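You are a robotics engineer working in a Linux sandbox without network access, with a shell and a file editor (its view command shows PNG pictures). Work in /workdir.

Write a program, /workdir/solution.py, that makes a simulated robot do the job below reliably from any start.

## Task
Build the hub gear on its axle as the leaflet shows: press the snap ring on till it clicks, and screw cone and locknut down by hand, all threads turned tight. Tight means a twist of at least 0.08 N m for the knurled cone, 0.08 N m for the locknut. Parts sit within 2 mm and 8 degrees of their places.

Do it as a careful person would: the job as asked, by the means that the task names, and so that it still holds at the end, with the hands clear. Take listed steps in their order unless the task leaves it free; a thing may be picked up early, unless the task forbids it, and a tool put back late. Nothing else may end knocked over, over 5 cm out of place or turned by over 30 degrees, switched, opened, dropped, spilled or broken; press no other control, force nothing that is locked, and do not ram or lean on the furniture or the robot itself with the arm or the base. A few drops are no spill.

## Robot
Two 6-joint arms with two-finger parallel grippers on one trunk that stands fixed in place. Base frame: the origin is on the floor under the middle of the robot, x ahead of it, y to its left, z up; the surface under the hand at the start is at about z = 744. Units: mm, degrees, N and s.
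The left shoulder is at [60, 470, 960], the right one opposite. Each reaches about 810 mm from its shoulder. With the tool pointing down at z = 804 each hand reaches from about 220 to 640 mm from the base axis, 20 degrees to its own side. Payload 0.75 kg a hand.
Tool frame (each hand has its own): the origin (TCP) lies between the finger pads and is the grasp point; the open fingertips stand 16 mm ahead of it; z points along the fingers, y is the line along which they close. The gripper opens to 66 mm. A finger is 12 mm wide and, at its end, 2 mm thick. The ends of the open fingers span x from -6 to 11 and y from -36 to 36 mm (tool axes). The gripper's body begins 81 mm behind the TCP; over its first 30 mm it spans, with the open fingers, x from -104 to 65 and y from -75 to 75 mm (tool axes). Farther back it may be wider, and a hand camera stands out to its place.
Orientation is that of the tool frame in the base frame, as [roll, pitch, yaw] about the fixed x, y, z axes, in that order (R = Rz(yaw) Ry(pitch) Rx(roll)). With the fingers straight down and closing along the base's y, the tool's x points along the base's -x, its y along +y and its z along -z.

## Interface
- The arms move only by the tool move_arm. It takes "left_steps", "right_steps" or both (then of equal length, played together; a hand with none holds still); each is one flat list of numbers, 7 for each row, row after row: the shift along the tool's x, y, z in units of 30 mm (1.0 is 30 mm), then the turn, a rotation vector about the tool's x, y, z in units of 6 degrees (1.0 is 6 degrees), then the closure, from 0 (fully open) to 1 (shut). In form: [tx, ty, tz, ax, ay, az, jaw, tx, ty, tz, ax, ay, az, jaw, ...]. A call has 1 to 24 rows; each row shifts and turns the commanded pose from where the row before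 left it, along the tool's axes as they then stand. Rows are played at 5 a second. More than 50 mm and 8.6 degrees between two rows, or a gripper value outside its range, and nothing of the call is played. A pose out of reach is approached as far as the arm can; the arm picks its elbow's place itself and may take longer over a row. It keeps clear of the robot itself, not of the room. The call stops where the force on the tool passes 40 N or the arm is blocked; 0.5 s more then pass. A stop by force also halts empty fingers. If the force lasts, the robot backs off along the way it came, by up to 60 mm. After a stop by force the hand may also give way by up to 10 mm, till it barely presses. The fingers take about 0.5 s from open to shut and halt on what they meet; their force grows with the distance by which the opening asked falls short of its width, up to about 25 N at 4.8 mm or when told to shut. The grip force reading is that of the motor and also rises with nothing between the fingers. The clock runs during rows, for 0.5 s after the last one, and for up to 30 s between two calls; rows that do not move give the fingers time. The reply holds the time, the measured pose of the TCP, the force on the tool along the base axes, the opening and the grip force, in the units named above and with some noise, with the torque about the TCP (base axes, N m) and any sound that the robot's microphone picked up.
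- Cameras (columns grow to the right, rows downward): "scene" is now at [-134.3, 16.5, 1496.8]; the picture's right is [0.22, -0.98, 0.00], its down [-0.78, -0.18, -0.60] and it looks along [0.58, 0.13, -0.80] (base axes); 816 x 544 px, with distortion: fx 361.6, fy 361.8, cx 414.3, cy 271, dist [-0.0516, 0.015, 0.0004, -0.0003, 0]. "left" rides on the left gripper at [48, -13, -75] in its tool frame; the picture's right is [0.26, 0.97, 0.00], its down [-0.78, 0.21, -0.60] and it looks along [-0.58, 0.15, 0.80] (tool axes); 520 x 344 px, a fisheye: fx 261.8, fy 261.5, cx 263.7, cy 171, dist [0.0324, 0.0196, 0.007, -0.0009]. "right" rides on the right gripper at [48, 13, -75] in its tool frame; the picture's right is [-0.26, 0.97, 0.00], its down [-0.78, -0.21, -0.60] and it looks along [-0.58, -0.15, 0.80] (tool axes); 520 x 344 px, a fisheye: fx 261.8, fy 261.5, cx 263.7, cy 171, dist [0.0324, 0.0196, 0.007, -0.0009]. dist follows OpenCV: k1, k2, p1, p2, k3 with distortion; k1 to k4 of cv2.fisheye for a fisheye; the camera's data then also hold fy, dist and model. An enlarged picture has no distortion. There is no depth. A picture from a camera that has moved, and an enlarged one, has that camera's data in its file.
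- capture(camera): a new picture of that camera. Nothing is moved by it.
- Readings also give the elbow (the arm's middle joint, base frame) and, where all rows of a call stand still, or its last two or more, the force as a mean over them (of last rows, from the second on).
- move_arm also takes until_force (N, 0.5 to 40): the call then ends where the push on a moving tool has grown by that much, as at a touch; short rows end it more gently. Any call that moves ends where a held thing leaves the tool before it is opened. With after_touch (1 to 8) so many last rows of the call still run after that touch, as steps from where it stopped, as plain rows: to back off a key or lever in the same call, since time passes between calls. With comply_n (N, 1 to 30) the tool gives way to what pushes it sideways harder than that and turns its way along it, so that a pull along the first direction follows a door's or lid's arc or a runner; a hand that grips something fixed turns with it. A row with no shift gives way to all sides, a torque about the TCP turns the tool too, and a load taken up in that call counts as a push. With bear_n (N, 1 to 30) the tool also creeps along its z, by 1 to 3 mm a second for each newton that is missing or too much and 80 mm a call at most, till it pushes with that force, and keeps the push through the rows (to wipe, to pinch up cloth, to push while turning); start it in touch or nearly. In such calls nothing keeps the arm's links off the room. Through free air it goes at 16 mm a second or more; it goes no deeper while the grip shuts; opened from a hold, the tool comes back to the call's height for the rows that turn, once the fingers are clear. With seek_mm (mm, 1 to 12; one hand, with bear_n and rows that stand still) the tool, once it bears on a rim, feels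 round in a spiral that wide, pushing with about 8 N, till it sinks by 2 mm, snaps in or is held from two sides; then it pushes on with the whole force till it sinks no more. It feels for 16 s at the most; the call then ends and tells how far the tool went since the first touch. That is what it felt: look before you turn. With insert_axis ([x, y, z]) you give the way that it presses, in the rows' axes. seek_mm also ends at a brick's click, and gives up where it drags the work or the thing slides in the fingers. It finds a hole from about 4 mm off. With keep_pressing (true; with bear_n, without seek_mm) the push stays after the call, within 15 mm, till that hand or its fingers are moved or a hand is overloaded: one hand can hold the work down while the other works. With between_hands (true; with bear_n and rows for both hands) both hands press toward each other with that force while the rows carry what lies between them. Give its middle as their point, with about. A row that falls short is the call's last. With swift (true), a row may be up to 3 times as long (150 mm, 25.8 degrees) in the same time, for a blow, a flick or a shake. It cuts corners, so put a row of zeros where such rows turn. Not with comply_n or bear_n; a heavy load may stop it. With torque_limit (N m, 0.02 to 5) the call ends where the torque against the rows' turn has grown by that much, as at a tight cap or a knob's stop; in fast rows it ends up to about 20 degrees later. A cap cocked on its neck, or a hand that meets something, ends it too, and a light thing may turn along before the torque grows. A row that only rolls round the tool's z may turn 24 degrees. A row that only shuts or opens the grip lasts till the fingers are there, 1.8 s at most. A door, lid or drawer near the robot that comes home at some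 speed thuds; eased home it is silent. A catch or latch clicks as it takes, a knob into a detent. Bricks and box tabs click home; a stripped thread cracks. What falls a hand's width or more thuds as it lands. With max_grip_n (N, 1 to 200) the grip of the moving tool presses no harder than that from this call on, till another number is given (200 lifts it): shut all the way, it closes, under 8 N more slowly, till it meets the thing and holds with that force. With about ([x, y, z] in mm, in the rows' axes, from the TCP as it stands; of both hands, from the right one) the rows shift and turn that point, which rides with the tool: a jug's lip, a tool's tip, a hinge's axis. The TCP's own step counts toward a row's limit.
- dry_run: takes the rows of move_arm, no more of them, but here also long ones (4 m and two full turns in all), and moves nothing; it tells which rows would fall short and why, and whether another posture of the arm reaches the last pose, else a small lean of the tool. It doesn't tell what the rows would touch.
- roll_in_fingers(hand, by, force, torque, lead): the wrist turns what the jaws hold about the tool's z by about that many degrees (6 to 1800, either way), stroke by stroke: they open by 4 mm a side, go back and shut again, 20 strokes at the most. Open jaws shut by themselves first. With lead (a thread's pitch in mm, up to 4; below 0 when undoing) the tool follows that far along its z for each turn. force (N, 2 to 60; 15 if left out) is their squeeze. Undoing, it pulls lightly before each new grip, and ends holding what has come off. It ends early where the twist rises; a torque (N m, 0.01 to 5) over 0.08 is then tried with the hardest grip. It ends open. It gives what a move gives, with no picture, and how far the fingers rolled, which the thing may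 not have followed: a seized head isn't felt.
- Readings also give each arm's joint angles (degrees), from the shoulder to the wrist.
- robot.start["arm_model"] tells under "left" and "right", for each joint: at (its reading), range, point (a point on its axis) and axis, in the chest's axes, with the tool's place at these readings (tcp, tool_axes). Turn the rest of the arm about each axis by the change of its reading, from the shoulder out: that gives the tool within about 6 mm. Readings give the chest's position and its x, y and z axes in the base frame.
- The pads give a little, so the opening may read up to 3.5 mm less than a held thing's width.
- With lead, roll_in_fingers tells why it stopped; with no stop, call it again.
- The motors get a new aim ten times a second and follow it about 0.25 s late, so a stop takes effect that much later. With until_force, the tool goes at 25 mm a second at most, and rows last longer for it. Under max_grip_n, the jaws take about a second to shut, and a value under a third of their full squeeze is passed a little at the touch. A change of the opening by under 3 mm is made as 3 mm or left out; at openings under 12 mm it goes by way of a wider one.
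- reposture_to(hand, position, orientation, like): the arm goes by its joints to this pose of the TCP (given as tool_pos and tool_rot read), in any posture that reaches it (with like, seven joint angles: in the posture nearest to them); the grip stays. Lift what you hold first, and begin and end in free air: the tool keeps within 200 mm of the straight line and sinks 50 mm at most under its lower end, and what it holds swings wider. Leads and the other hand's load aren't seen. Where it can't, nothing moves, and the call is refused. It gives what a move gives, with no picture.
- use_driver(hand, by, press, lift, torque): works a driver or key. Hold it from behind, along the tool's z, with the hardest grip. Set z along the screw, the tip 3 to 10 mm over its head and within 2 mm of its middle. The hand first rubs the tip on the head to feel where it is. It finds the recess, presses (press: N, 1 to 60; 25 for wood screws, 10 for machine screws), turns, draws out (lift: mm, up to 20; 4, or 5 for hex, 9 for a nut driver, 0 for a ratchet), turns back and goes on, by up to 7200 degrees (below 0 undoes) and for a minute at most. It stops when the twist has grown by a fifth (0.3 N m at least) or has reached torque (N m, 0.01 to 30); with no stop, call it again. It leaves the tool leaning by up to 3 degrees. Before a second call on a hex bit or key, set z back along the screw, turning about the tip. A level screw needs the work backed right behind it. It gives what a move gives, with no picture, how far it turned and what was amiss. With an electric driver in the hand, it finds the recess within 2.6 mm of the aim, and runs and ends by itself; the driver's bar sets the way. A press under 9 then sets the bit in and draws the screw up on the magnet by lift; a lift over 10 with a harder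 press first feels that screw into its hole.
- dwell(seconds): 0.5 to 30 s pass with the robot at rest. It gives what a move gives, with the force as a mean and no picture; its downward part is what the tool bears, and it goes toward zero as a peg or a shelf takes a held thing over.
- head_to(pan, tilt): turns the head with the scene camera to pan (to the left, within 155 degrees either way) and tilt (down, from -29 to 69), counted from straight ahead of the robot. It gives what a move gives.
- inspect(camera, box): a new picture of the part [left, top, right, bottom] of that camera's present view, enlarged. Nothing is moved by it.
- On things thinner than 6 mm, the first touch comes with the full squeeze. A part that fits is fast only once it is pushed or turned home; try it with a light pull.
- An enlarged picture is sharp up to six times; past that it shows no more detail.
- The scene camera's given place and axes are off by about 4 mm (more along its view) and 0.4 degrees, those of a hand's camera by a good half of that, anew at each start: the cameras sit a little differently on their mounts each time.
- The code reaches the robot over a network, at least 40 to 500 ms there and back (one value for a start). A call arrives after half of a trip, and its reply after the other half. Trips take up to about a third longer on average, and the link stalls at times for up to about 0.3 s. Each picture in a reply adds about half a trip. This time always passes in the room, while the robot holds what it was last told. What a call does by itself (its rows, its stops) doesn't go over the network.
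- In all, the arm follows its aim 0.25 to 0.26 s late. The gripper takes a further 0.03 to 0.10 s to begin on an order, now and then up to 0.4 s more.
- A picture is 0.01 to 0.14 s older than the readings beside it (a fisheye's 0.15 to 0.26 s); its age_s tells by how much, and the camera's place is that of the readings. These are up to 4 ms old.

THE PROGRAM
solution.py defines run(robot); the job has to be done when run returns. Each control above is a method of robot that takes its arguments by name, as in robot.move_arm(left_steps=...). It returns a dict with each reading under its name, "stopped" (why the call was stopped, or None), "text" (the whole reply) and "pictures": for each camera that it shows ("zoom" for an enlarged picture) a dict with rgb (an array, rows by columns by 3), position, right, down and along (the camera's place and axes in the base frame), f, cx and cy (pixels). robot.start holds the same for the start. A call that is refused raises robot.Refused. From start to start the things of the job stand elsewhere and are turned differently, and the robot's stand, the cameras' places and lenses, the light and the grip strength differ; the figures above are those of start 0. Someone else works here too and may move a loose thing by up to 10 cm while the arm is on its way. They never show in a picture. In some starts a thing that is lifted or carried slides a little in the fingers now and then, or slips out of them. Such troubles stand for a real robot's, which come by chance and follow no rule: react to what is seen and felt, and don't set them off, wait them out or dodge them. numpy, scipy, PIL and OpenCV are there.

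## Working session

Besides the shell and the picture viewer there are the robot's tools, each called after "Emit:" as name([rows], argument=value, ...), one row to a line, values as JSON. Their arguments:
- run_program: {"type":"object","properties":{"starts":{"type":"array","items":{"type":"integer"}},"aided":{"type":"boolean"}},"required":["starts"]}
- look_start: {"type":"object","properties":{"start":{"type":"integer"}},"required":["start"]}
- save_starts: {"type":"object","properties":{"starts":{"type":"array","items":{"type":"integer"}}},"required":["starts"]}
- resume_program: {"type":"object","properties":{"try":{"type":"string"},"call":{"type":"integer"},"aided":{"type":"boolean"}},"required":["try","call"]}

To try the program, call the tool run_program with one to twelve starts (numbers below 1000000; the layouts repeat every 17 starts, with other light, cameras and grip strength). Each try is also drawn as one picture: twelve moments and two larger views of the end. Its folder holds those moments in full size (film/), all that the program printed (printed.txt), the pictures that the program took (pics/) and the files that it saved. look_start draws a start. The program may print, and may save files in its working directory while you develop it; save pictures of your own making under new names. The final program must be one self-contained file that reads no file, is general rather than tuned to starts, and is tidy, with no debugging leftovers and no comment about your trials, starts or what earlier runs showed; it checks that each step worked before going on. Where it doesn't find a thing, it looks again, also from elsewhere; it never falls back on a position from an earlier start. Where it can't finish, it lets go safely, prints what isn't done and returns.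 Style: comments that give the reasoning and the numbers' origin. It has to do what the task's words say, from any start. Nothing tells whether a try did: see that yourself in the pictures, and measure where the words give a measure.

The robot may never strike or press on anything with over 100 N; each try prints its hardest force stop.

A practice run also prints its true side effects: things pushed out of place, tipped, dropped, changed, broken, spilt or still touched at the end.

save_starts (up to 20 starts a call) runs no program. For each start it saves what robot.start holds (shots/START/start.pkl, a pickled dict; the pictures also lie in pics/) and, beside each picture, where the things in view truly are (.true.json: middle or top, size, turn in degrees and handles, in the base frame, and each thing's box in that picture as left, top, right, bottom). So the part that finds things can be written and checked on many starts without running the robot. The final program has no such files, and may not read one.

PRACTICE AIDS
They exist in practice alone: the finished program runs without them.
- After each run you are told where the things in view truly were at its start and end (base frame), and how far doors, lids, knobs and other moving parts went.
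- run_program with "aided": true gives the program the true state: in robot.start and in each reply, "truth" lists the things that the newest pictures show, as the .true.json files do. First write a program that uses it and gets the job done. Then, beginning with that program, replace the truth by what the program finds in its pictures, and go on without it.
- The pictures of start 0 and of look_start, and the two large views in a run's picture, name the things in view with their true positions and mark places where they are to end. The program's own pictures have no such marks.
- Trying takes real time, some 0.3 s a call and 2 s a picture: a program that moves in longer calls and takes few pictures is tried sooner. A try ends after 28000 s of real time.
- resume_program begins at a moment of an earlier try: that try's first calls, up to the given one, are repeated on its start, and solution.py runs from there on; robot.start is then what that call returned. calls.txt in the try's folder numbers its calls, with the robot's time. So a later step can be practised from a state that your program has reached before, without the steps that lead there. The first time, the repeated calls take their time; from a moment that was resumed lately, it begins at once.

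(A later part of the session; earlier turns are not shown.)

```bash
cd /workdir; cat src/60_bench.py src/70_survey.py
```

```text
# ---------------------------------------------------------------------------------------------
# The bench as it is known, and the choice of grips that keep the hand clear of all that is on it.
# ---------------------------------------------------------------------------------------------

TILTS = np.arange(-178, 180, 6)  # of the hand in the part's frame; the large ones are for toppled parts
MOST_LEAN = 51  # beyond this the hand's camera or its motor would meet the mat
PLATFORM = (180, 838)  # the front edge (x) and top (z) of the plate that the arms stand on
AXLE_POSTS = [(0, 0, 44, 5), (0, 0, 22.6, 24), (0, 0, 13.1, 25.5), (0, 0, 9.4, SUN_TOP), (0, 0, AXLE_RADIUS, AXLE_TOP)]


@cache
def hand_points(width):
    """Points on the outside of the hand at this opening (tool frame), from its outlines in pictures."""
    points = []
    levels = np.array([(-74, -22, 24, 8, 28), (-48, -26, 34, 6.6, 28), (-30, -18, 24, 4.4, 24), (0, -8, 13.4, 1.5, 10),
                       (16.2, -1.4, 8.7, 0, 1.6)])
    for z in (16.2, 14, 11, 8, 4, 0, -5, -10, -16, -23, -30, -39, -48, -60, -72):
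        x0, x1, inner, outer = (np.interp(z, levels[:, 0], levels[:, k]) for k in range(1, 5))
        for y in (inner, outer):
            points += [(x, side * (width / 2 + y), z) for x in np.linspace(x0, x1, int((x1 - x0) / 6) + 3) for side in (-1, 1)]
    for xs, ys, z in (((-22, 22), (-77, 77), -75), ((37, 70), (-24, 24), -65), ((70, 70), (-24, 24), -90),
                      ((-110, -45), (-25, 25), -90), ((-110, -110), (-25, 25), -130)):
        points += [(x, y, z) for x in np.arange(xs[0], xs[1] + 1, 11) for y in np.arange(ys[0], ys[1] + 1, 9.6)]
    return np.array(points)


def opening_for(width, gap=5.0):
    """Below 12 mm the jaws would go by way of a wider opening anyway."""
    return float(np.clip(width + 2 * gap, 14, OPENING))


def grip_pose(kind, grip, tilt):
    """The tool's pose in the part's frame. A tilted finger is put on with its lower corner, the
    more so on a thin part."""
    R = hand_rotation(grip.bearing, tilt, 0, grip.slope)
    corner = np.clip(tilt / 10, -2.5, 2.5) * (1.4 if kind.height < 4 else abs(tilt) < 30)
    return pose([*grip.point, kind.tip] - R @ (PADS + [corner, 0, 0]), R)


@cache
def grip_poses(kind):
    return np.array([[grip_pose(kind, grip, tilt) for tilt in TILTS] for grip in kind.grips])


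class Part:
    def __init__(self, kind):
        self.kind, self.T, self.seat = kind, None, None  # no pose while it is held or lost

    @property
    def built(self):
        return self.seat is not None


class Bench:
    def __init__(self, axle):
        self.axle = axle
        self.parts = [Part(kind) for kind in KINDS for _ in range(kind.count)]

    def known(self, but=None):
        return [p for p in self.parts if p.T is not None and p is not but]

    def family(self, part):
        """A part with all that is built onto it."""
        return [part] + [p for other in self.known() if other.built and other.seat.host is part for p in self.family(other)]

    def move(self, part, T):
        change = T @ inverse(part.T)
        for member in self.family(part):
            member.T = change @ member.T

    def hiders(self, view, point, radius, but=()):
        """The things that may stand between a camera and what lies within a radius of a point."""
        eye = view.camera[:3, 3]

        def near(middle, size):
            t = np.clip((middle - eye) @ (point - eye) / norm(point - eye) ** 2, 0, 1)
            return norm(eye + t * (point - eye) - middle) < size + radius

        things = [(p.kind.shape, p.T, 0.3) for p in self.known()
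                  if p not in but and near(p.T[:3, 3], p.kind.radius + p.kind.height)]
        return things + [(AXLE, self.axle, 0.3)] * bool(near(apply(self.axle, [0, 0, 50]), 75))

    def posts(self, but=None):
        rows = [(*apply(self.axle, [x, y, 0])[:2], r, self.axle[2, 3] + top) for x, y, r, top in AXLE_POSTS]
        for _, x, y, radius, seat, stub, top in PEGS:
            at = apply(self.axle, [x, y, 0])
            rows += [(*at[:2], radius, at[2] + seat), (*at[:2], stub, at[2] + top)]
        for p in self.known(but):
            slope, rise = math.sin(lean_of(p.T) * DEG), abs(p.T[2, 2])
            for x, y, r, top in p.kind.posts:
                at = apply(p.T, [x, y, top / 2])
                rows.append((*at[:2], r + top / 2 * slope + 1.5 * (not p.built), at[2] + top / 2 * rise + r * slope))
        return np.array(rows)

    def clearance(self, points, but=None):
        """For each set of points, its least distance from anything. Grazing a top does less harm than
        running into a side, and heights are known well, so a mm above a top counts as three."""
        points = np.asarray(points, np.float32)
        local = (points - self.axle[:3, 3]) @ self.axle[:3, :3]
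        x, y, z = np.moveaxis(local, -1, 0)
        least = 2 * z + 1
        least = np.minimum(least, (165 + 0.55 * z - x) / 1.15)  # the leaflets lean back by 30 degrees
        least = np.minimum(least, np.maximum(y - MAT[1][0] + 30, z - 25))  # the other kit, to the right
        least = np.minimum(least, np.maximum(points[..., 0] - PLATFORM[0], points[..., 2] - PLATFORM[1]))
        low, high = points.reshape(-1, 3).min(0) - 10, points.reshape(-1, 3).max(0) + 10
        for px, py, r, top in self.posts(but):
            if low[0] - r < px < high[0] + r and low[1] - r < py < high[1] + r and top > low[2]:
                near = points[..., 2] < top + 5
                p = points[near]
                least[near] = np.minimum(least[near], np.maximum(np.hypot(p[:, 0] - px, p[:, 1] - py) - r, 2 * (p[:, 2] - top) + 1))
        return least.min(-1)

    def inside(self, kind, T):
        """Whether a part at T would lie in the room that a known thing takes up."""
        points = apply(T, kind.shape.edges(1e4 * UP)[0])
        return any(shape.holds(apply(inverse(place), points)).mean() > 0.2 or
                   shape is kind.shape and norm((place - T)[:3, 3]) < 4 for shape, place in
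                   [(AXLE, self.axle)] + [(p.kind.shape, p.T) for p in self.known()])

    def over_axle(self, tools):
        """For tool poses, whether the axle would reach into the wrist or the gripper's motor."""
        axle = apply(self.axle, [[0, 0, z] for z in range(60, int(AXLE_TOP) + 9, 8)])
        x, y, z = np.moveaxis((axle - tools[..., None, :3, 3]) @ tools[..., :3, :3], -1, 0)
        return ((z < -90) & (np.abs(y) < 40) & (x < 60) & (x > np.where(z < -140, -55, -118))).any(-1)

    def grip_costs(self, arms, part, T, rise=40.0, lifts=(0, 2.5), gap=5.0, care=1.0):
        """How bad each (arm, grip, tilt) is for a part that stands at T, and by how much the hand
        has to stay higher for it. The hand has to be able to rise straight up from there."""
        kind = part.kind
        tools = shifted(T, max(0, self.axle[2, 3] - kind.lowest(T)) * UP) @ grip_poses(kind)
        lean = np.arccos(np.clip(-tools[..., 2, 2], -1, 1)) / DEG
        risen = tools + pose([0, 0, rise]) - np.eye(4)
        rooms = np.array([np.minimum(arm.room(tools), arm.room(risen)) for arm in arms])
        cost, lift = np.full(tools.shape[:2], np.inf), np.zeros(tools.shape[:2])
        widths = np.array([grip.width for grip in kind.grips])[:, None]
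        # The fingers close about level, or they would wring the part.
        slopes = np.abs(np.arcsin(tools[..., 2, 1]) / DEG) - np.array([abs(grip.slope) for grip in kind.grips])[:, None]
        for width in np.unique(widths):
            use = (rooms.max(0) > 0) & (widths == width) & (lean < MOST_LEAN) & (slopes < 25) & ~self.over_axle(tools)
            if not use.any():
                continue
            hand = np.vstack([hand_points(width), hand_points(opening_for(width, gap))[:140]])
            cloud = hand @ np.swapaxes(tools[use][:, :3, :3], 1, 2) + tools[use][:, None, :3, 3]
            for height in lifts:
                clear = self.clearance(cloud + height * UP, part)
                new = np.where(clear > 1, 5 / np.clip(clear, 1, 10) + 0.25 * height, np.inf)
                lift[use] = np.where(new < cost[use], height, lift[use])
                cost[use] = np.minimum(new, cost[use])
        # The axle should not stand between the camera and the part.
        sight, to_axle = (tools @ pose([48, 0, -75]))[..., :2, 3] - T[:2, 3], self.axle[:2, 3] - T[:2, 3]
        along = np.clip((sight @ to_axle) / (sight ** 2).sum(-1), 0, 0.6)[..., None]
        hidden = (np.linalg.norm(along * sight - to_axle, axis=-1) < 11) & (norm(to_axle) > 11)
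        # A stretched arm lands less precisely: to 0.3 mm at an elbow angle of 70, to 1 mm at 35.
        stretch = np.array([np.nan_to_num(75 - joints(arm.side, tools)[..., 2]).clip(0) / 30 for arm in arms])
        cost = cost + 8 / (np.clip(rooms, 0, 30) + 3) + (lean / 31) ** 2 + 8 * np.abs(tools[..., 2, 1])
        return np.where(rooms > 0, cost + care * (stretch ** 2 + hidden) / 2, np.inf), lift

    def free_spots(self, part):
        """Places on the mat where a part can be laid, each with the room around it."""
        spots = level_grid(self.axle, *(np.add(span, (1, -1) * np.array(part.kind.radius + 6)) for span in MAT), 0, 7)
        spots, posts = spots.reshape(-1, 3), self.posts(part)
        gaps = (np.linalg.norm(spots[:, None, :2] - posts[:, :2], axis=2) - posts[:, 2]).min(1) - part.kind.radius
        return [(spot, gap) for spot, gap in zip(spots, gaps) if gap > 4]


# ---------------------------------------------------------------------------------------------
# Moving about and keeping track of the parts.
# ---------------------------------------------------------------------------------------------

CRUISE = TABLE + AXLE_TOP + 22  # nothing that the hand has or holds travels lower than this


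class Cell:
    """The robot at the bench: it travels, looks, and knows where the parts are."""

    def __init__(self, robot):
        self.robot = robot
        self.arms = [Arm(robot, side) for side in SHOULDERS]
        self.bench = self.scene = self.scene_fix = None
        self.first_views = []  # the head's pictures of the untouched bench, to tell later what has changed
        self.refuted = []  # (kind, place) where a close look found no such part

    def start(self):
        for arm in self.arms:
            arm.jump(arm.rest_pose)
        calibration = Calibration(self.arms, self.seek_axle())
        for arm in self.arms:
            self.bench = Bench(calibration.axle)
            seen = 0
            for k, T in enumerate(calibration.viewpoints(arm)):
                self.travel(arm, T, rest=4)
                if sum(a is arm for a, _ in calibration.fingers) < 1 + (k > 2):
                    calibration.see_fingers(arm)
                seen += calibration.see_stand(arm)
                calibration.solve()
            if seen < 4:
                raise Trouble(f"the {arm.side} hand's camera does not make out the axle stand")
            print(arm.side, arm.errors, calibration.axle[:3, 3], np.abs(calibration.left).max())  #dbg
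            self.park(arm)
        self.bench = Bench(calibration.axle)
        self.stands = [(a.side, q, T) for a, q, T in calibration.stands], [(a.side, T) for a, T in calibration.fingers]  #dbg
        self.align_head()
        self.survey()

    def face(self, point):
        way = point - self.robot.start["pictures"]["scene"]["position"]
        reply = self.robot.head_to(pan=heading(way), tilt=min(69, heading([norm(way[:2]), -way[2]])))
        self.scene = reply["pictures"].get("scene") or self.robot.capture(camera="scene")["pictures"]["scene"]
        self.scene_fix = np.eye(4)

    def scene_view(self, points):
        box = box_around(self.scene, self.scene_fix @ camera_pose(self.scene), points, 2)
        picture = self.robot.inspect(camera="scene", box=box)["pictures"]["zoom"]
        return View(picture, self.scene_fix @ camera_pose(picture))

    def seek_axle(self):
        """Look over all of the bench that the arms can reach, the middle first."""
        for y in (0, 300, -300):
            self.face(np.array([450, y, TABLE]))
            axle = find_axle(self.scene_view([[450 + a, y + b, TABLE] for a, b in rectangle(260, 310)]))
            if axle is not None:
                self.face(axle[:3, 3])
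                return axle
        raise Trouble("the axle stand was not found")

    def raised(self, arm, T, height=CRUISE):
        """The pose over T with all of the hand above a height. Where that is too far off, the hand
        leans outward."""
        points = arm.outline(OPENING)
        out = unit((T[:3, 3] - SHOULDERS[arm.side]) * [1, 1, 0])
        least = min(28, np.nan_to_num(joints(arm.side, T)[2], nan=28) - 0.1)
        for lean in range(0, 60, 2):
            high = turned(T, lean * np.cross(out, UP), apply(T, PADS))
            high = shifted(high, max(0, height - apply(high, points)[:, 2].min()) * UP)
            if joints(arm.side, high)[2] > least:
                return high
        raise Trouble("a pose is out of reach")

    def ascent(self, arm, T):
        """Joint readings from a pose up to cruising height."""
        lowest = apply(T, arm.outline(OPENING))[:, 2].min()
        heights = np.linspace(lowest, CRUISE, max(int((CRUISE - lowest) / 20), 0) + 2)
        return [arm.readings_for(self.raised(arm, T, height)) for height in heights]

    def travel(self, arm, goal, opening=None, rest=2):
        """Up to cruising height, across by the joints, and straight down."""
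        path, down = self.ascent(arm, arm.wanted)[1:], self.ascent(arm, goal)[::-1]
        start, end = path[-1], down[0]
        length = norm(arm.true_pose(start)[:3, 3] - arm.true_pose(end)[:3, 3])
        count = int(max((np.abs(end - start) / [4, 4, 4, 8, 8, 8]).max(), length / 35)) + 1
        across = [arm.readings_for(self.raised(arm, arm.true_pose(start + (end - start) * k / count)))
                  for k in range(count + 1)]
        # The arm cuts corners, so it pauses at both.
        arm.go(path + across + down, opening, rest)
        if arm.astray():
            arm.jump(goal)

    def park(self, arm):
        if norm(arm.tool[:3, 3] - arm.rest_pose[:3, 3]) > 30:
            self.travel(arm, arm.rest_pose, rest=0)

    def take(self, arm):
        """Clear the space for this arm."""
        for other in self.arms:
            if other is not arm:
                self.park(other)

    def note(self, found):
        """Give the best of the candidates to the parts whose places are not known. Pins and pawls come
        last, since a corner of a larger part can look like one."""
        for merit, kind, T in sorted(found, key=lambda f: (f[1] in (PIN, PAWL_KIND), -f[0])):
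            lost = [p for p in self.bench.parts if p.kind is kind and p.T is None]
            middle = kind.middle(T)
            taken = any(norm((p.kind.middle(p.T) - middle)[:2]) < 0.8 * (p.kind.radius + kind.radius)
                        for p in self.bench.known())
            on_stand = np.abs(apply(inverse(self.bench.axle), middle)[:2]).max() < 32
            doubt = 0.15 * sum(k is kind and norm(place - T[:3, 3]) < 8 for k, place in self.refuted)
            if lost and merit - doubt > {PIN: 0.88, PLANET: 0.68}.get(kind, 0.82) and not taken and not on_stand:
                lost[0].T = T
                print(f'   found {kind.name} {merit:.2f}', apply(inverse(self.bench.axle), T[:3, 3]), round(yaw_of(T)), round(lean_of(T)))  #dbg

    def missing(self):
        return [kind for kind in KINDS if any(p.kind is kind and p.T is None for p in self.bench.parts)]

    def align_head(self):
        """Correct the head camera's given pose, so that it sees the axle where the hands do."""
        axle = self.bench.axle
        view = self.scene_view(apply(axle, [[x, y, z] for x, y in rectangle(50, 50) for z in (0, 110)]))
        T = slide(view, AXLE, [axle], 25, shrink=1)
        T = refine([(view, ())], AXLE, T, spread(8, 0.3, 0.6, 5), axle, reaches=(3, 2, 2)).T
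        self.scene_fix = axle @ inverse(T)

    def standing(self):
        return [(AXLE, self.bench.axle, 0.5)] + [(p.kind.shape, p.T, 0.5) for p in self.bench.known()]

    def visit(self, point, distance, shunned=None):
        """Bring a hand's camera to where it has a clear view of a point, if need be from another
        side than a place that it has tried. Returns that arm, or None if the point is too far off."""
        best = (np.inf, None, None)
        for arm, tilt, roll, more in product(self.arms, range(-20, 45, 10), range(-135, 136, 45), (0, 40, 80)):
            R = hand_rotation(heading(point - SHOULDERS[arm.side]), tilt, roll)
            T = viewpoint(arm, R, point, distance + more)
            eye = (T @ arm.mount())[:3, 3]
            cost = 1 - unit(eye - point)[2] + more / 100 + abs(roll) / 1000 + 1 / max(arm.room(T), 0.1)
            cost += 0 if shunned is None else 2 * unit(eye - point) @ unit(shunned - point)
            if arm.room(T) > 2 and cost < best[0] and self.bench.clearance(apply(T, hand_points(OPENING))) > 15:
                cost += 2 * any(shape.hides(apply(inverse(place), [point + 8 * unit(eye - point)]),
                                            apply(inverse(place), eye), 3)[0] for shape, place, _ in self.standing())
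                best = (cost, arm, T) if cost < best[0] and not self.bench.over_axle(T) else best
        if best[1] is not None:
            self.take(best[1])
            self.travel(best[1], best[2], OPENING)
        return best[1]

    def examine(self, point, floors, doubt, shunned=None):
        """Look closely for the missing parts, in any attitude, around a point."""
        size = max(math.hypot(kind.radius, kind.height / 2) for kind in self.missing())
        arm = self.visit(point, 130 + doubt, shunned)
        view = arm and arm.look(point, size + doubt)
        if view is None:
            return None
        hiders = self.bench.hiders(view, point, size + doubt) + [arm.fingers(1)]
        found = [(kind, locate_fallen(view, kind, point, floor, hiders, doubt)) for kind in self.missing() for floor in floors]
        found = [(kind, T) for kind, T in found if agreement(view, kind.shape, T, hiders) > 0.55 and not self.bench.inside(kind, T)]
        print('   examine', point, [(k.name, round(agreement(view, k.shape, T, hiders), 2), round(evidence(view, k.shape, T, hiders)), round(lean_of(T))) for k, T in found])  #dbg
        show('examine', view, [(k.shape, T, hiders) for k, T in found])  #dbg
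        dump('examine', arm, view, self.missing()[0], pose(point), hiders, floors)  #dbg
        if found:
            kind, T = max(found, key=lambda f: evidence(view, f[0].shape, f[1], hiders))
            next(p for p in self.bench.parts if p.kind is kind and p.T is None).T = T
        return view.camera[:3, 3]

    def sweep(self):
        """Go over the mat with the hands' cameras, for what the head does not see."""
        bench = self.bench
        for x, y in product((-150, -20, 100), (0, 130, -130)):
            point = apply(bench.axle, [x, y, 0])
            arm = self.missing() and self.visit(point, 250)
            if arm:
                view = arm.look([point + polar(105, a) for a in range(0, 360, 45)], 1)
                self.note(spot(view, bench.axle, self.missing(), self.standing() + [arm.fingers(2)]))
                show('search', view, [(p.kind.shape, p.T) for p in bench.known()])  #dbg

    def survey(self):
        """Find the parts that are missing or have moved: first from the head, then with the hands."""
        bench, floor = self.bench, self.bench.axle[2, 3]
        for arm in self.arms:
            self.park(arm)
        boxes = [(x - 20, y, 122, 142) for x, y in rectangle(85, 105)] + [(-20, 0, 300, 450)]
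        views = [self.scene_view(apply(bench.axle, [[x + a, y + b, 5] for a, b in rectangle(*half)])) for x, y, *half in boxes]
        pairs, self.first_views = list(zip(views, self.first_views)), self.first_views or views
        for view, before in pairs[:4]:
            changed = changes(view, before)
            for part in bench.known():
                patch = changed[footprint(view, apply(part.T, part.kind.rims))]
                if not part.built and patch.size > 40 and patch.mean() > 0.25:
                    part.T = None
        lost = [p for p in bench.parts if p.T is None]
        print('   lost', [p.kind.name for p in lost])  #dbg
        self.note([found for view in views[:4] for found in spot(view, bench.axle, self.missing(), self.standing())])
        # What has moved may have fallen, so the head's guess only tells where to look.
        places = [p.kind.middle(p.T) for p in lost if p.T is not None and pairs]
        for part in lost * bool(pairs):
            part.T = None
        for view, before in pairs: show('change', View(dict(rgb=view.rgb * (0.5 + 0.5 * changes(view, before)[..., None]), f=1, cx=0, cy=0), np.eye(4)))  #dbg
        # The hub is a likely place, as parts are held over it the longest; it hides its far side.
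        top = max([floor + 30] + [p.T[2, 3] + p.kind.height for p in bench.known() if p.built])
        hub, eye = [apply(bench.axle, [0, 0, top - floor])] * bool(pairs), None
        places += hub + [place for view, before in pairs for place in strays(view, before, bench)[:4]] + hub * 2
        for k, place in enumerate(places):
            near = places[:k] + [p.kind.middle(p.T) for p in lost if p.T is not None]
            if self.missing() and place is hub[0]:
                eye = self.examine(place, [top - 12, top], 30, eye)
            elif self.missing() and all(norm(place - other) > 11 for other in near):
                self.examine(place, [floor], 14)
        self.sweep()
        print('   missing', [k.name for k in self.missing()])  #dbg
```

```bash
cd /workdir; cat src/75_planning.py src/80_handling.py
```

```text
# ---------------------------------------------------------------------------------------------
# Choosing which hand takes which part, and how.
# ---------------------------------------------------------------------------------------------

RELAY = 3.0  # the cost of laying a part down on its way, to take it anew


class Seat:
    """Where a part belongs: its pose in the frame of its host (None: the axle), the height over
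    that at which it meets something to slide onto, and from how high it may be let go."""

    def __init__(self, host, local, mouth=0.0, drop=0.0):
        self.host, self.local, self.mouth, self.drop = host, local, mouth, drop
        self.costs = self.lifts = None


class Plan:
    def __init__(self, cost, arm, part, grip, tilt, seat=None, turn=0.0, lift=0.0):
        self.cost, self.arm, self.part, self.grip, self.tilt = cost, arm, part, grip, tilt
        self.seat, self.turn, self.lift = seat, turn, lift

    @property
    def hold(self):
        return grip_pose(self.part.kind, self.grip, self.tilt)

    @property
    def tool(self):
        return self.part.T @ self.hold


class Planner(Cell):
    def seat_pose(self, seat):
        return (self.bench.axle if seat.host is None else seat.host.T) @ seat.local

    def rate_seat(self, part, seat):
        lifts = np.linspace(0, seat.drop, math.ceil(seat.drop / 1.5) + 1)
        seat.costs, seat.lifts = self.bench.grip_costs(self.arms, part, self.seat_pose(seat), seat.mouth + RUN_UP,
                                                       lifts, 3, 2.5 if seat.mouth else 1)
        if part.kind is PAWL_KIND:
            seat.costs[:, 6:] = seat.costs[:, [0, 1, 0, 1]]
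            seat.costs[:, 2 if seat.mouth else 10:] = np.inf
        return seat.costs.min()

    def match(self, part, costs, seat):
        """The best way to take a part, whose grips have these costs, straight to a seat."""
        kind, best = part.kind, Plan(np.inf, None, part, None, None)
        for turn in range(0, 360, kind.turn):
            shift = round(turn / 360 * len(kind.grips))
            total = costs + np.roll(seat.costs, -shift, 1)
            a, g, t = np.unravel_index(total.argmin(), total.shape)
            if total[a, g, t] < best.cost:
                best = Plan(total[a, g, t], self.arms[a], part, kind.grips[g], TILTS[t], seat, turn,
                            seat.lifts[(g + shift) % len(kind.grips), t])
        return best

    def stopovers(self, part, arms, toppled=False):
        """A few roomy places on the mat that these arms reach well, as seats. A toppled part may
        also be laid on its side there, to face a way from which it can be stood up, or be stood
        up not quite: it rights itself from half of the lean at which it would fall."""
        def badness(spot):
            return 40 / min(spot[1], 30) + sum(max(norm((spot[0] - SHOULDERS[a.side])[:2]) - 470, 0) / 40 for a in arms)

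        kind, chosen = part.kind, []
        for point, _ in sorted(self.bench.free_spots(part), key=badness):
            if len(chosen) < 3 + 2 * toppled and all(norm(point - other) > 30 + 20 * toppled for other in chosen):
                chosen.append(point)
        attitudes = [rot_z(yaw) for yaw in range(0, kind.turn, 30 if kind is PAWL_KIND else 360 if kind is SNAP_RING else 60)]
        if toppled and kind is PAWL_KIND:
            attitudes += [R @ rot([lean, 0, 0]) for R in attitudes for lean in (-10, 10)]
        attitudes += [rot_z(yaw) @ R for R in kind.falls if toppled and R is not ON_HEAD for yaw in range(0, 360, 45)]
        seats = [Seat(None, inverse(self.bench.axle) @ settled(kind, R, point, point[2]), drop=2.0)
                 for point in chosen for R in attitudes]
        return [seat for seat in seats if self.rate_seat(part, seat) < np.inf]

    def relay(self, part, costs, seat):
        """The first move of the easiest way to a seat over up to three stopovers, with the cost of all of it."""
        ends = [self.arms[c.min((1, 2)).argmin()] for c in (costs, seat.costs)]
        stops, onward = self.stopovers(part, ends, lean_of(part.T) > 45), copy(seat)
        for _ in range(3):
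            rests = [self.match(part, stop.costs, onward).cost for stop in stops]
            onward.costs = np.min([seat.costs] + [stop.costs + rest for stop, rest in zip(stops, rests)], 0)
        firsts = [self.match(part, costs, stop) for stop in stops]
        return min([(np.inf, None)] + [(first.cost + rest, first) for first, rest in zip(firsts, rests)], key=lambda f: f[0])

    def make_room(self, part):
        """The move that takes away a neighbour which keeps the hands from a part, or None."""
        others = [p for p in self.bench.known(part) if not p.built]
        for other in sorted(others, key=lambda p: norm((p.T - part.T)[:3, 3]) - p.kind.radius)[:4]:
            place, other.T = other.T, None
            helps = self.bench.grip_costs(self.arms, part, part.T)[0].min() < np.inf
            other.T = place
            costs = self.bench.grip_costs(self.arms, other, place)[0]
            if helps and costs.min() < np.inf:
                stops = self.stopovers(other, [self.arms[costs.min((1, 2)).argmin()]])
                plans = [self.match(other, costs, stop) for stop in stops]
                if plans:
                    return min(plans, key=lambda plan: plan.cost)
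        return None

    def choose(self, parts, seats):
        """The next move: the easiest one of the best pairing of parts and seats. Where no one grip
        suits both ends, the move goes to a stopover on the mat."""
        picks = {part: self.bench.grip_costs(self.arms, part, part.T)[0] for part in parts}
        plans = {(part, seat): self.match(part, picks[part], seat) for part in parts for seat in seats}

        def cost(pair):
            # A part that lies on the hub is in the way of the others, so it goes first.
            urgent = pair[0].T[2, 3] > TABLE + 25
            return min(plans[pair].cost, picks[pair[0]].min() + pair[1].costs.min() + RELAY, 100) - 50 * urgent

        pairings = [list(zip(order, others)) for order in permutations(parts) for others in permutations(seats)]
        part, seat = min(min(pairings, key=lambda pairs: sum(map(cost, pairs))), key=cost)
        best = plans[part, seat]
        print('  choose', part.kind.name, f'direct {best.cost:.1f} pick {picks[part].min():.1f} seat {seat.costs.min():.1f} lean {lean_of(part.T):.0f}')  #dbg
        if picks[part].min() == np.inf:
            best = self.make_room(part) or best
        elif picks[part].min() + seat.costs.min() + RELAY < best.cost:
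            total, first = self.relay(part, picks[part], seat)
            best = first if total < best.cost else best
        if best.cost == np.inf:
            raise Trouble(f"no hand can take the {part.kind.name} to its place")
        return best


# ---------------------------------------------------------------------------------------------
# Picking parts up and putting them in their places. Each arm keeps an error of its own of some
# tenths of a mm, so the hand that does a job measures both the part and the place with its camera.
# ---------------------------------------------------------------------------------------------

class Fitter(Planner):
    def sight(self, arm, part, T, margin):
        """A close-up of a part at T, with what may hide it."""
        kind = part.kind
        middle = kind.middle(T)
        view = arm.look(middle, math.hypot(kind.radius, kind.height / 2) + margin)
        if view is None:
            raise Trouble(f"the {kind.name} is out of the camera's view")
        hiders = self.bench.hiders(view, middle, kind.radius, self.bench.family(part))
        return view, hiders + ([arm.fingers(0.1)] if part is arm.part else arm.hiders(0.8))

    def see_loose(self, arm, part):
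        kind, floor = part.kind, self.bench.axle[2, 3]
        view, hiders = self.sight(arm, part, part.T, 14)
        T, score = part.T, 0.0
        if lean_of(T) < 30 and T[2, 3] < floor + 16:
            T = locate(view, kind, part.T[:3, 3], self.bench.axle, hiders, 8, 3)
            T = refine([(view, hiders)], kind.shape, T, spread(3, 3, 6, 0.7 + lean_of(T) / 10), reaches=(6, 4, 3, 2)).T
            T = by_lugs(view, kind, T, hiders)
            score = agreement(view, kind.shape, T, hiders)
        if score < 0.62:
            other = locate_fallen(view, kind, kind.middle(part.T), kind.lowest(part.T), hiders, 10)
            merit = agreement(view, kind.shape, other, hiders)
            T, score = (other, merit) if merit > max(score + 0.05, 0.52) else (T, score)
        show('far ' + kind.name, view, [(kind.shape, T, hiders)], f'{score:.2f}')  #dbg
        print(f'    loose {kind.name} score {score:.2f} lean {lean_of(T):.0f}', pose_step(T, part.T)[:3], T[:3, 3])  #dbg
        dump('loose', arm, view, kind, T, hiders, self.bench.axle[2, 3])  #dbg
        if score < 0.42:
            self.refuted.append((kind, part.T[:3, 3]))
            part.T = None
            raise Trouble(f"the {kind.name} is not where it was")
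        part.T = T

    def see_held(self, arm):
        """Measure how the part lies in the fingers; it may have slid."""
        kind, expected = arm.part.kind, arm.tool @ arm.held
        view, hiders = self.sight(arm, arm.part, expected, 6)
        if arm.width < 3:
            raise Trouble(f"the {kind.name} has slipped out of the hand")
        T = lock_on(view, kind.shape, twists(kind, expected, 3), 1.5, hiders, spread(1, 1.2, 4, 0.6))
        # The flat ends of a pawl tend to square up to the pads.
        pads, line, ends = apply(arm.tool, PADS), arm.tool[:3, 1], expected[:3, 0]
        starts = [expected] + [turned(expected, np.cross(ends, line) / (ends @ line) / DEG, pads)] * bool(
            kind is PAWL_KIND and 0.8 < abs(ends @ line) < 0.995)
        # Between the pads it can sink and swing about the line along which they close.
        swung = [turned(guess, angle * line, pads)
                 for start in starts for guess in twists(kind, start, 8, 1.2) for angle in (0, -5, 5, -10, 10)]
        T = likeliest(view, kind.shape, T, [lock_on(view, kind.shape, [shifted(guess, -sunk * UP) for guess in swung], 2.5,
                                                    hiders, spread(1.5, 2.5, 4, 1.2)) for sunk in (0, 3, 6, 9)], hiders)
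        score = agreement(view, kind.shape, T, hiders)
        show('held ' + kind.name, view, [(kind.shape, T, hiders)], f'{score:.2f}')  #dbg
        print(f'    held {kind.name} score {score:.2f} w {arm.width}', pose_step(inverse(arm.tool) @ T, arm.held))  #dbg
        dump('held', arm, view, kind, T, hiders, expected[2, 3])  #dbg
        if score < 0.3:
            raise Trouble(f"the {kind.name} does not lie in the hand as it should")
        arm.held = inverse(arm.tool) @ T

    def see_stand(self, arm):
        axle = self.bench.axle
        view = arm.look(apply(axle, [[x, y, 0] for x, y in rectangle(32, 32)] + [[0, 0, AXLE_TOP]]), 4)
        if view is None:
            return axle
        hiders = [(p.kind.shape, p.T, 0.7) for p in self.bench.known() if p.built] + arm.hiders(1.5)
        T = lock_on(view, AXLE, [axle], 4, hiders, spread(1, 0.22, 0.3, 0.6))
        show('stand', view, [(AXLE, T, hiders)], f'{agreement(view, AXLE, T, hiders):.2f}')  #dbg
        print(f'    stand {agreement(view, AXLE, T, hiders):.2f} n {len(matches(view, AXLE, T, hiders))}', pose_step(T, axle))  #dbg
        return T if agreement(view, AXLE, T, hiders) > 0.45 else axle

    def see_built(self, arm, part):
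        """Measure a part that sits on the axle, with all that it bears: it has some play there and
        may have turned. A far turn is believed only if it fits clearly better."""
        kind, shape = part.kind, Shape()
        for member in self.bench.family(part):
            shape.add(member.kind.shape, inverse(part.T) @ member.T)
        view, hiders = self.sight(arm, part, part.T, 4)
        expected = pose(self.seat_pose(part.seat)[:3, 3], rot_z(yaw_of(part.T)))
        T, other = (lock_on(view, shape, twists(kind, expected, span, step), 3, hiders, spread(1, 0.3, 3, 0.5), expected)
                    for span, step in ((8, 1), (90, 1.3)))
        if evidence(view, shape, other, hiders) > evidence(view, shape, T, hiders) + 20:
            T = other
        score = agreement(view, shape, T, hiders)  #dbg
        dump('built', arm, view, kind, T, hiders, expected[2, 3])  #dbg
        show('built ' + kind.name, view, [(shape, T, hiders)], f'{score:.2f}')  #dbg
        print(f'    built {kind.name} score {score:.2f}', pose_step(T, self.seat_pose(part.seat)))  #dbg
        self.bench.move(part, T)
        return T

    def see_host(self, arm, seat):
        if not seat.mouth:
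            return self.bench.axle
        return self.see_stand(arm) if seat.host is None else self.see_built(arm, seat.host)

    def see_over(self, arm, part, T, span, twist=9):
        """The pose of a part that is expected at T or up to a span higher, or None if it is not seen."""
        kind = part.kind
        view, hiders = self.sight(arm, part, shifted(T, span / 2 * UP), 3 + span / 2)
        guesses = [shifted(guess, height * UP) for guess in twists(kind, T, twist) for height in np.arange(0, span + 1, 2)]
        seen = lock_on(view, kind.shape, guesses, 3, hiders, spread(0.7, 2, 4, 3), T)
        score = agreement(view, kind.shape, seen, hiders)
        show('check ' + kind.name, view, [(kind.shape, seen, hiders)], f'{score:.2f}')  #dbg
        print(f'    check {kind.name} score {score:.2f}', pose_step(seen, T))  #dbg
        dump('check', arm, view, kind, seen, hiders, T[2, 3])  #dbg
        return seen if score > 0.45 else None

    def way_in(self, arm, goal, width):
        """The line along which the hand, with what it holds, best comes down to a pose."""
        lines, costs = zip(*arm.slants(goal))
        steps = np.array([[height * line for height in (7, 14, RUN_UP)] for line in lines])
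        clear = self.bench.clearance(apply(goal, arm.outline(width)) + steps[:, :, None]).min(1)
        return lines[np.argmin(costs + 6 / np.clip(clear, 0.1, 6))]

    def hover(self, plan):
        kind = plan.part.kind
        self.take(plan.arm)
        self.travel(plan.arm, shifted(plan.tool, max(RUN_UP, kind.height - kind.tip + 20) * UP), OPENING)

    def grasp(self, plan):
        """Come down over a part with open fingers and shut them on it. For a part that lies flat on
        the mat, they go on till they touch that."""
        arm, part, width = plan.arm, plan.part, plan.grip.width
        grounded = apply(plan.tool, hand_points(width))[:, 2].min() < self.bench.axle[2, 3] + 0.5
        allowed = 2.5 if grounded else min(1.8, (part.kind.height - part.kind.tip) / 3)
        for leniency in (1, 1, 1.3, 1.6):
            arm.opening = opening_for(width)
            arm.approach(plan.tool, PADS, self.way_in(arm, plan.tool, arm.opening), 1.5 * grounded)
            miss = apply(arm.tool, PADS) - apply(plan.tool, PADS)
            print('    shut: miss', miss, 'grounded' * bool(grounded))  #dbg
            if norm(miss[:2]) < 2 * leniency and -3 * leniency < miss[2] < allowed * leniency:
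                arm.send([], 0, rest=1)
                break
            arm.go([arm.q] + arm.line(shifted(plan.tool, RUN_UP * UP), arm.tool, 6))
        print(f'    shut: width {arm.width} of {width}')  #dbg
        # The pads give, so the opening reads about 1 mm less than the part is wide.
        if abs(arm.width + 1 - width) > 2:
            arm.go([arm.q], opening_for(width), rest=3)
            arm.rise(30)
            raise Trouble(f"the fingers did not get hold of the {part.kind.name}")
        arm.held = inverse(arm.tool) @ part.T
        arm.held[1, 3] -= apply(arm.held, [*plan.grip.point, part.kind.tip])[1]

    def pick(self, plan):
        """Take a loose part. The close look may call for another grip, and that for another look.
        Returns the plan as it was carried out, or None if the part lies so otherwise that it fails."""
        part, kind = plan.part, plan.part.kind
        for firmness in (1, 2, 4, 8):
            self.hover(plan)
            before, tool = plan, plan.tool
            self.see_loose(plan.arm, part)
            # A round part's yaw is arbitrary, so the grips are compared by where they put the hand.
            turn = unlikeness(part.T @ grip_poses(kind), tool)
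            other = np.array([0.6 * (arm is not plan.arm) + np.minimum(25 * turn, 0.6) for arm in self.arms])
            plan = self.match(part, self.bench.grip_costs(self.arms, part, part.T)[0] + firmness * other, plan.seat)
            if plan.cost > before.cost + 4 + firmness:
                return None
            change = pose_step(plan.tool, tool)
            if plan.arm is before.arm and norm(change[3:]) < 25 and norm(change[:3]) < 10:
                break
        else:
            return None
        print(f'  pick {kind.name} {plan.arm.side} cost {plan.cost:.1f} b {plan.grip.bearing:.0f} tilt {plan.tilt} turn {plan.turn} lift {plan.lift:.1f} slope {plan.grip.slope}')  #dbg
        self.grasp(plan)
        plan.arm.part, part.T = part, None
        plan.arm.rise(25, rest=2)
        self.see_held(plan.arm)
        plan.grip = kind.grips[kind.grips.index(plan.grip) % 2] if plan.grip.slope else plan.grip
        return plan

    def aim(self, plan, host=None):
        """The tool pose that has the held part in its seat. One that has tipped far in the fingers
        can only be set down on the mat, as it hangs."""
        kind, seat, askew = plan.part.kind, plan.seat, plan.hold @ plan.arm.held
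        T = (self.seat_pose(seat) if host is None else host @ seat.local) @ pose(rotation=rot_z(plan.turn))
        if lean_of(askew) > 14 and seat.mouth:
            raise Trouble(f"the {kind.name} has tipped in the fingers")
        spun = T @ pose(rotation=rot_z(yaw_of(askew)))
        if not seat.mouth:
            T = settled(kind, (T @ askew if lean_of(askew) > 14 else spun)[:3, :3], kind.middle(T), kind.lowest(T))
        elif kind.turn < 10:
            T = spun
        return T @ inverse(plan.arm.held)

    def sink(self, arm, goal, point, lag, beyond):
        """Go straight down to a pose, aiming so far beyond it. The soft arm pushes with about 1.3 N for
        each mm that it falls behind, so it gives up at a lag. Returns by how much it misses the pose."""
        miss = apply(arm.tool, point) - apply(goal, point)
        height = miss[2]
        trace = []  #dbg
        while True:
            trace.append((height, miss[2] - height))  #dbg
            step = min(lag - max(miss[2] - height, 0), max(miss[2] + 0.3, height + beyond), 4.5)
            if step < 1:
                print('    sink', *[f'{h:.0f}:{l:.1f}' for h, l in trace], miss[:2])  #dbg
                return miss
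            arm.shift(-step * UP)
            height, miss = height - step, apply(arm.tool, point) - apply(goal, point)

    def insert(self, plan):
        """Bring the held part into its seat; where it lands on the rim, look again and try again.
        Returns the pose of the seat."""
        arm, seat, name = plan.arm, plan.seat, plan.part.kind.name
        lift = plan.lift * bool(seat.mouth)  # on the mat, the fingers may as well touch
        # Parts that go beside the axle first come down a little farther from it.
        away = (self.seat_pose(seat) - self.bench.axle)[:3, 3] * [1, 1, 0]
        away = 4 * unit(away) * (10 < norm(away) < 25)
        self.travel(arm, shifted(self.aim(plan), (seat.mouth + RUN_UP) * UP + away))
        # If two tries at the place as it is seen miss, the next ones go round it.
        for attempt, aside in enumerate([0 * UP] * 2 + [polar(r, 144 * k + 40 * r) for r in (0.8, 1.5) for k in range(5)]):
            self.see_held(arm)
            host = self.see_host(arm, seat)
            goal, point, leeway = self.aim(plan, host), arm.held[:3, 3], attempt / 8
            entry = shifted(goal, max(seat.mouth, lift + 1) * UP)
            arm.approach(shifted(entry, aside), point, self.way_in(arm, entry, arm.width), 1.0)
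            miss = self.sink(arm, shifted(goal, lift * UP), point, 4.5 + attempt // 4 * 1.5, 0 if lift else 2.5)
            print(f'    attempt {attempt}: above {miss[2]:.1f} lift {lift:.1f} mouth {seat.mouth:.0f}')  #dbg
            if not seat.mouth and miss[2] < 3 + plan.lift + attempt:
                return host @ seat.local
            # A part that is let go before it has entered has to hang right over its place.
            guided = miss[2] + lift < seat.mouth - 2.2
            if seat.mouth and miss[2] < 1.6 + leeway and (guided or norm(miss[:2]) < 0.8 + leeway):
                # If it has met a rim, it may have been pushed up through the fingers instead.
                self.see_held(arm)
                if (arm.tool @ arm.held)[2, 3] < apply(arm.tool, point)[2] + 1.5:
                    return host @ seat.local
            arm.go([arm.q] + arm.line(shifted(goal, (seat.mouth + RUN_UP) * UP), arm.tool, 6), rest=2)
        raise Trouble(f"the {name} does not go into its place")

    def let_go(self, arm, width):
        """Take the push off, open a little and rise."""
        arm.go([arm.q], rest=0)
        arm.send([], opening_for(width, 3), rest=1)
        arm.part = None
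        arm.rise(30, rest=2)

    def sits(self, T, place):
        """The tolerance is 2 mm and 8 degrees; sideways, the play of the part's host adds to it."""
        return norm((T - place)[:2, 3]) < 2.6 and abs((T - place)[2, 3]) < 1.9 and lean_of(T) < 6

    def put(self, plan):
        """Set the held part down and see whether it sits. One that does not stays a loose part."""
        arm, part, seat = plan.arm, plan.part, plan.seat
        place = self.insert(plan)
        T = arm.tool @ arm.held
        R = rot_z(yaw_of(T)) if seat.mouth or lean_of(T) < 18 else T[:3, :3]
        part.T = pose(place[:3, 3], R) if seat.mouth else settled(part.kind, R, part.kind.middle(T), self.bench.axle[2, 3])
        self.let_go(arm, plan.grip.width)
        if not seat.mouth:
            return
        for again in range(2):
            arm = again and self.visit(part.kind.middle(part.T), 140, arm.camera[:3, 3]) or arm
            seen = self.see_over(arm, part, shifted(part.T, -2 * UP), min(seat.mouth, 8) + 2)
            if seen is not None and self.sits(seen, place):
                part.T, part.seat = pose(place[:3, 3], rot_z(yaw_of(seen))), seat
                return
        print('NOT SEATED', part.kind.name)  #dbg
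        part.T = seen
        if seen is None:
            raise Trouble(f"the {part.kind.name} is not seen in its place")
```

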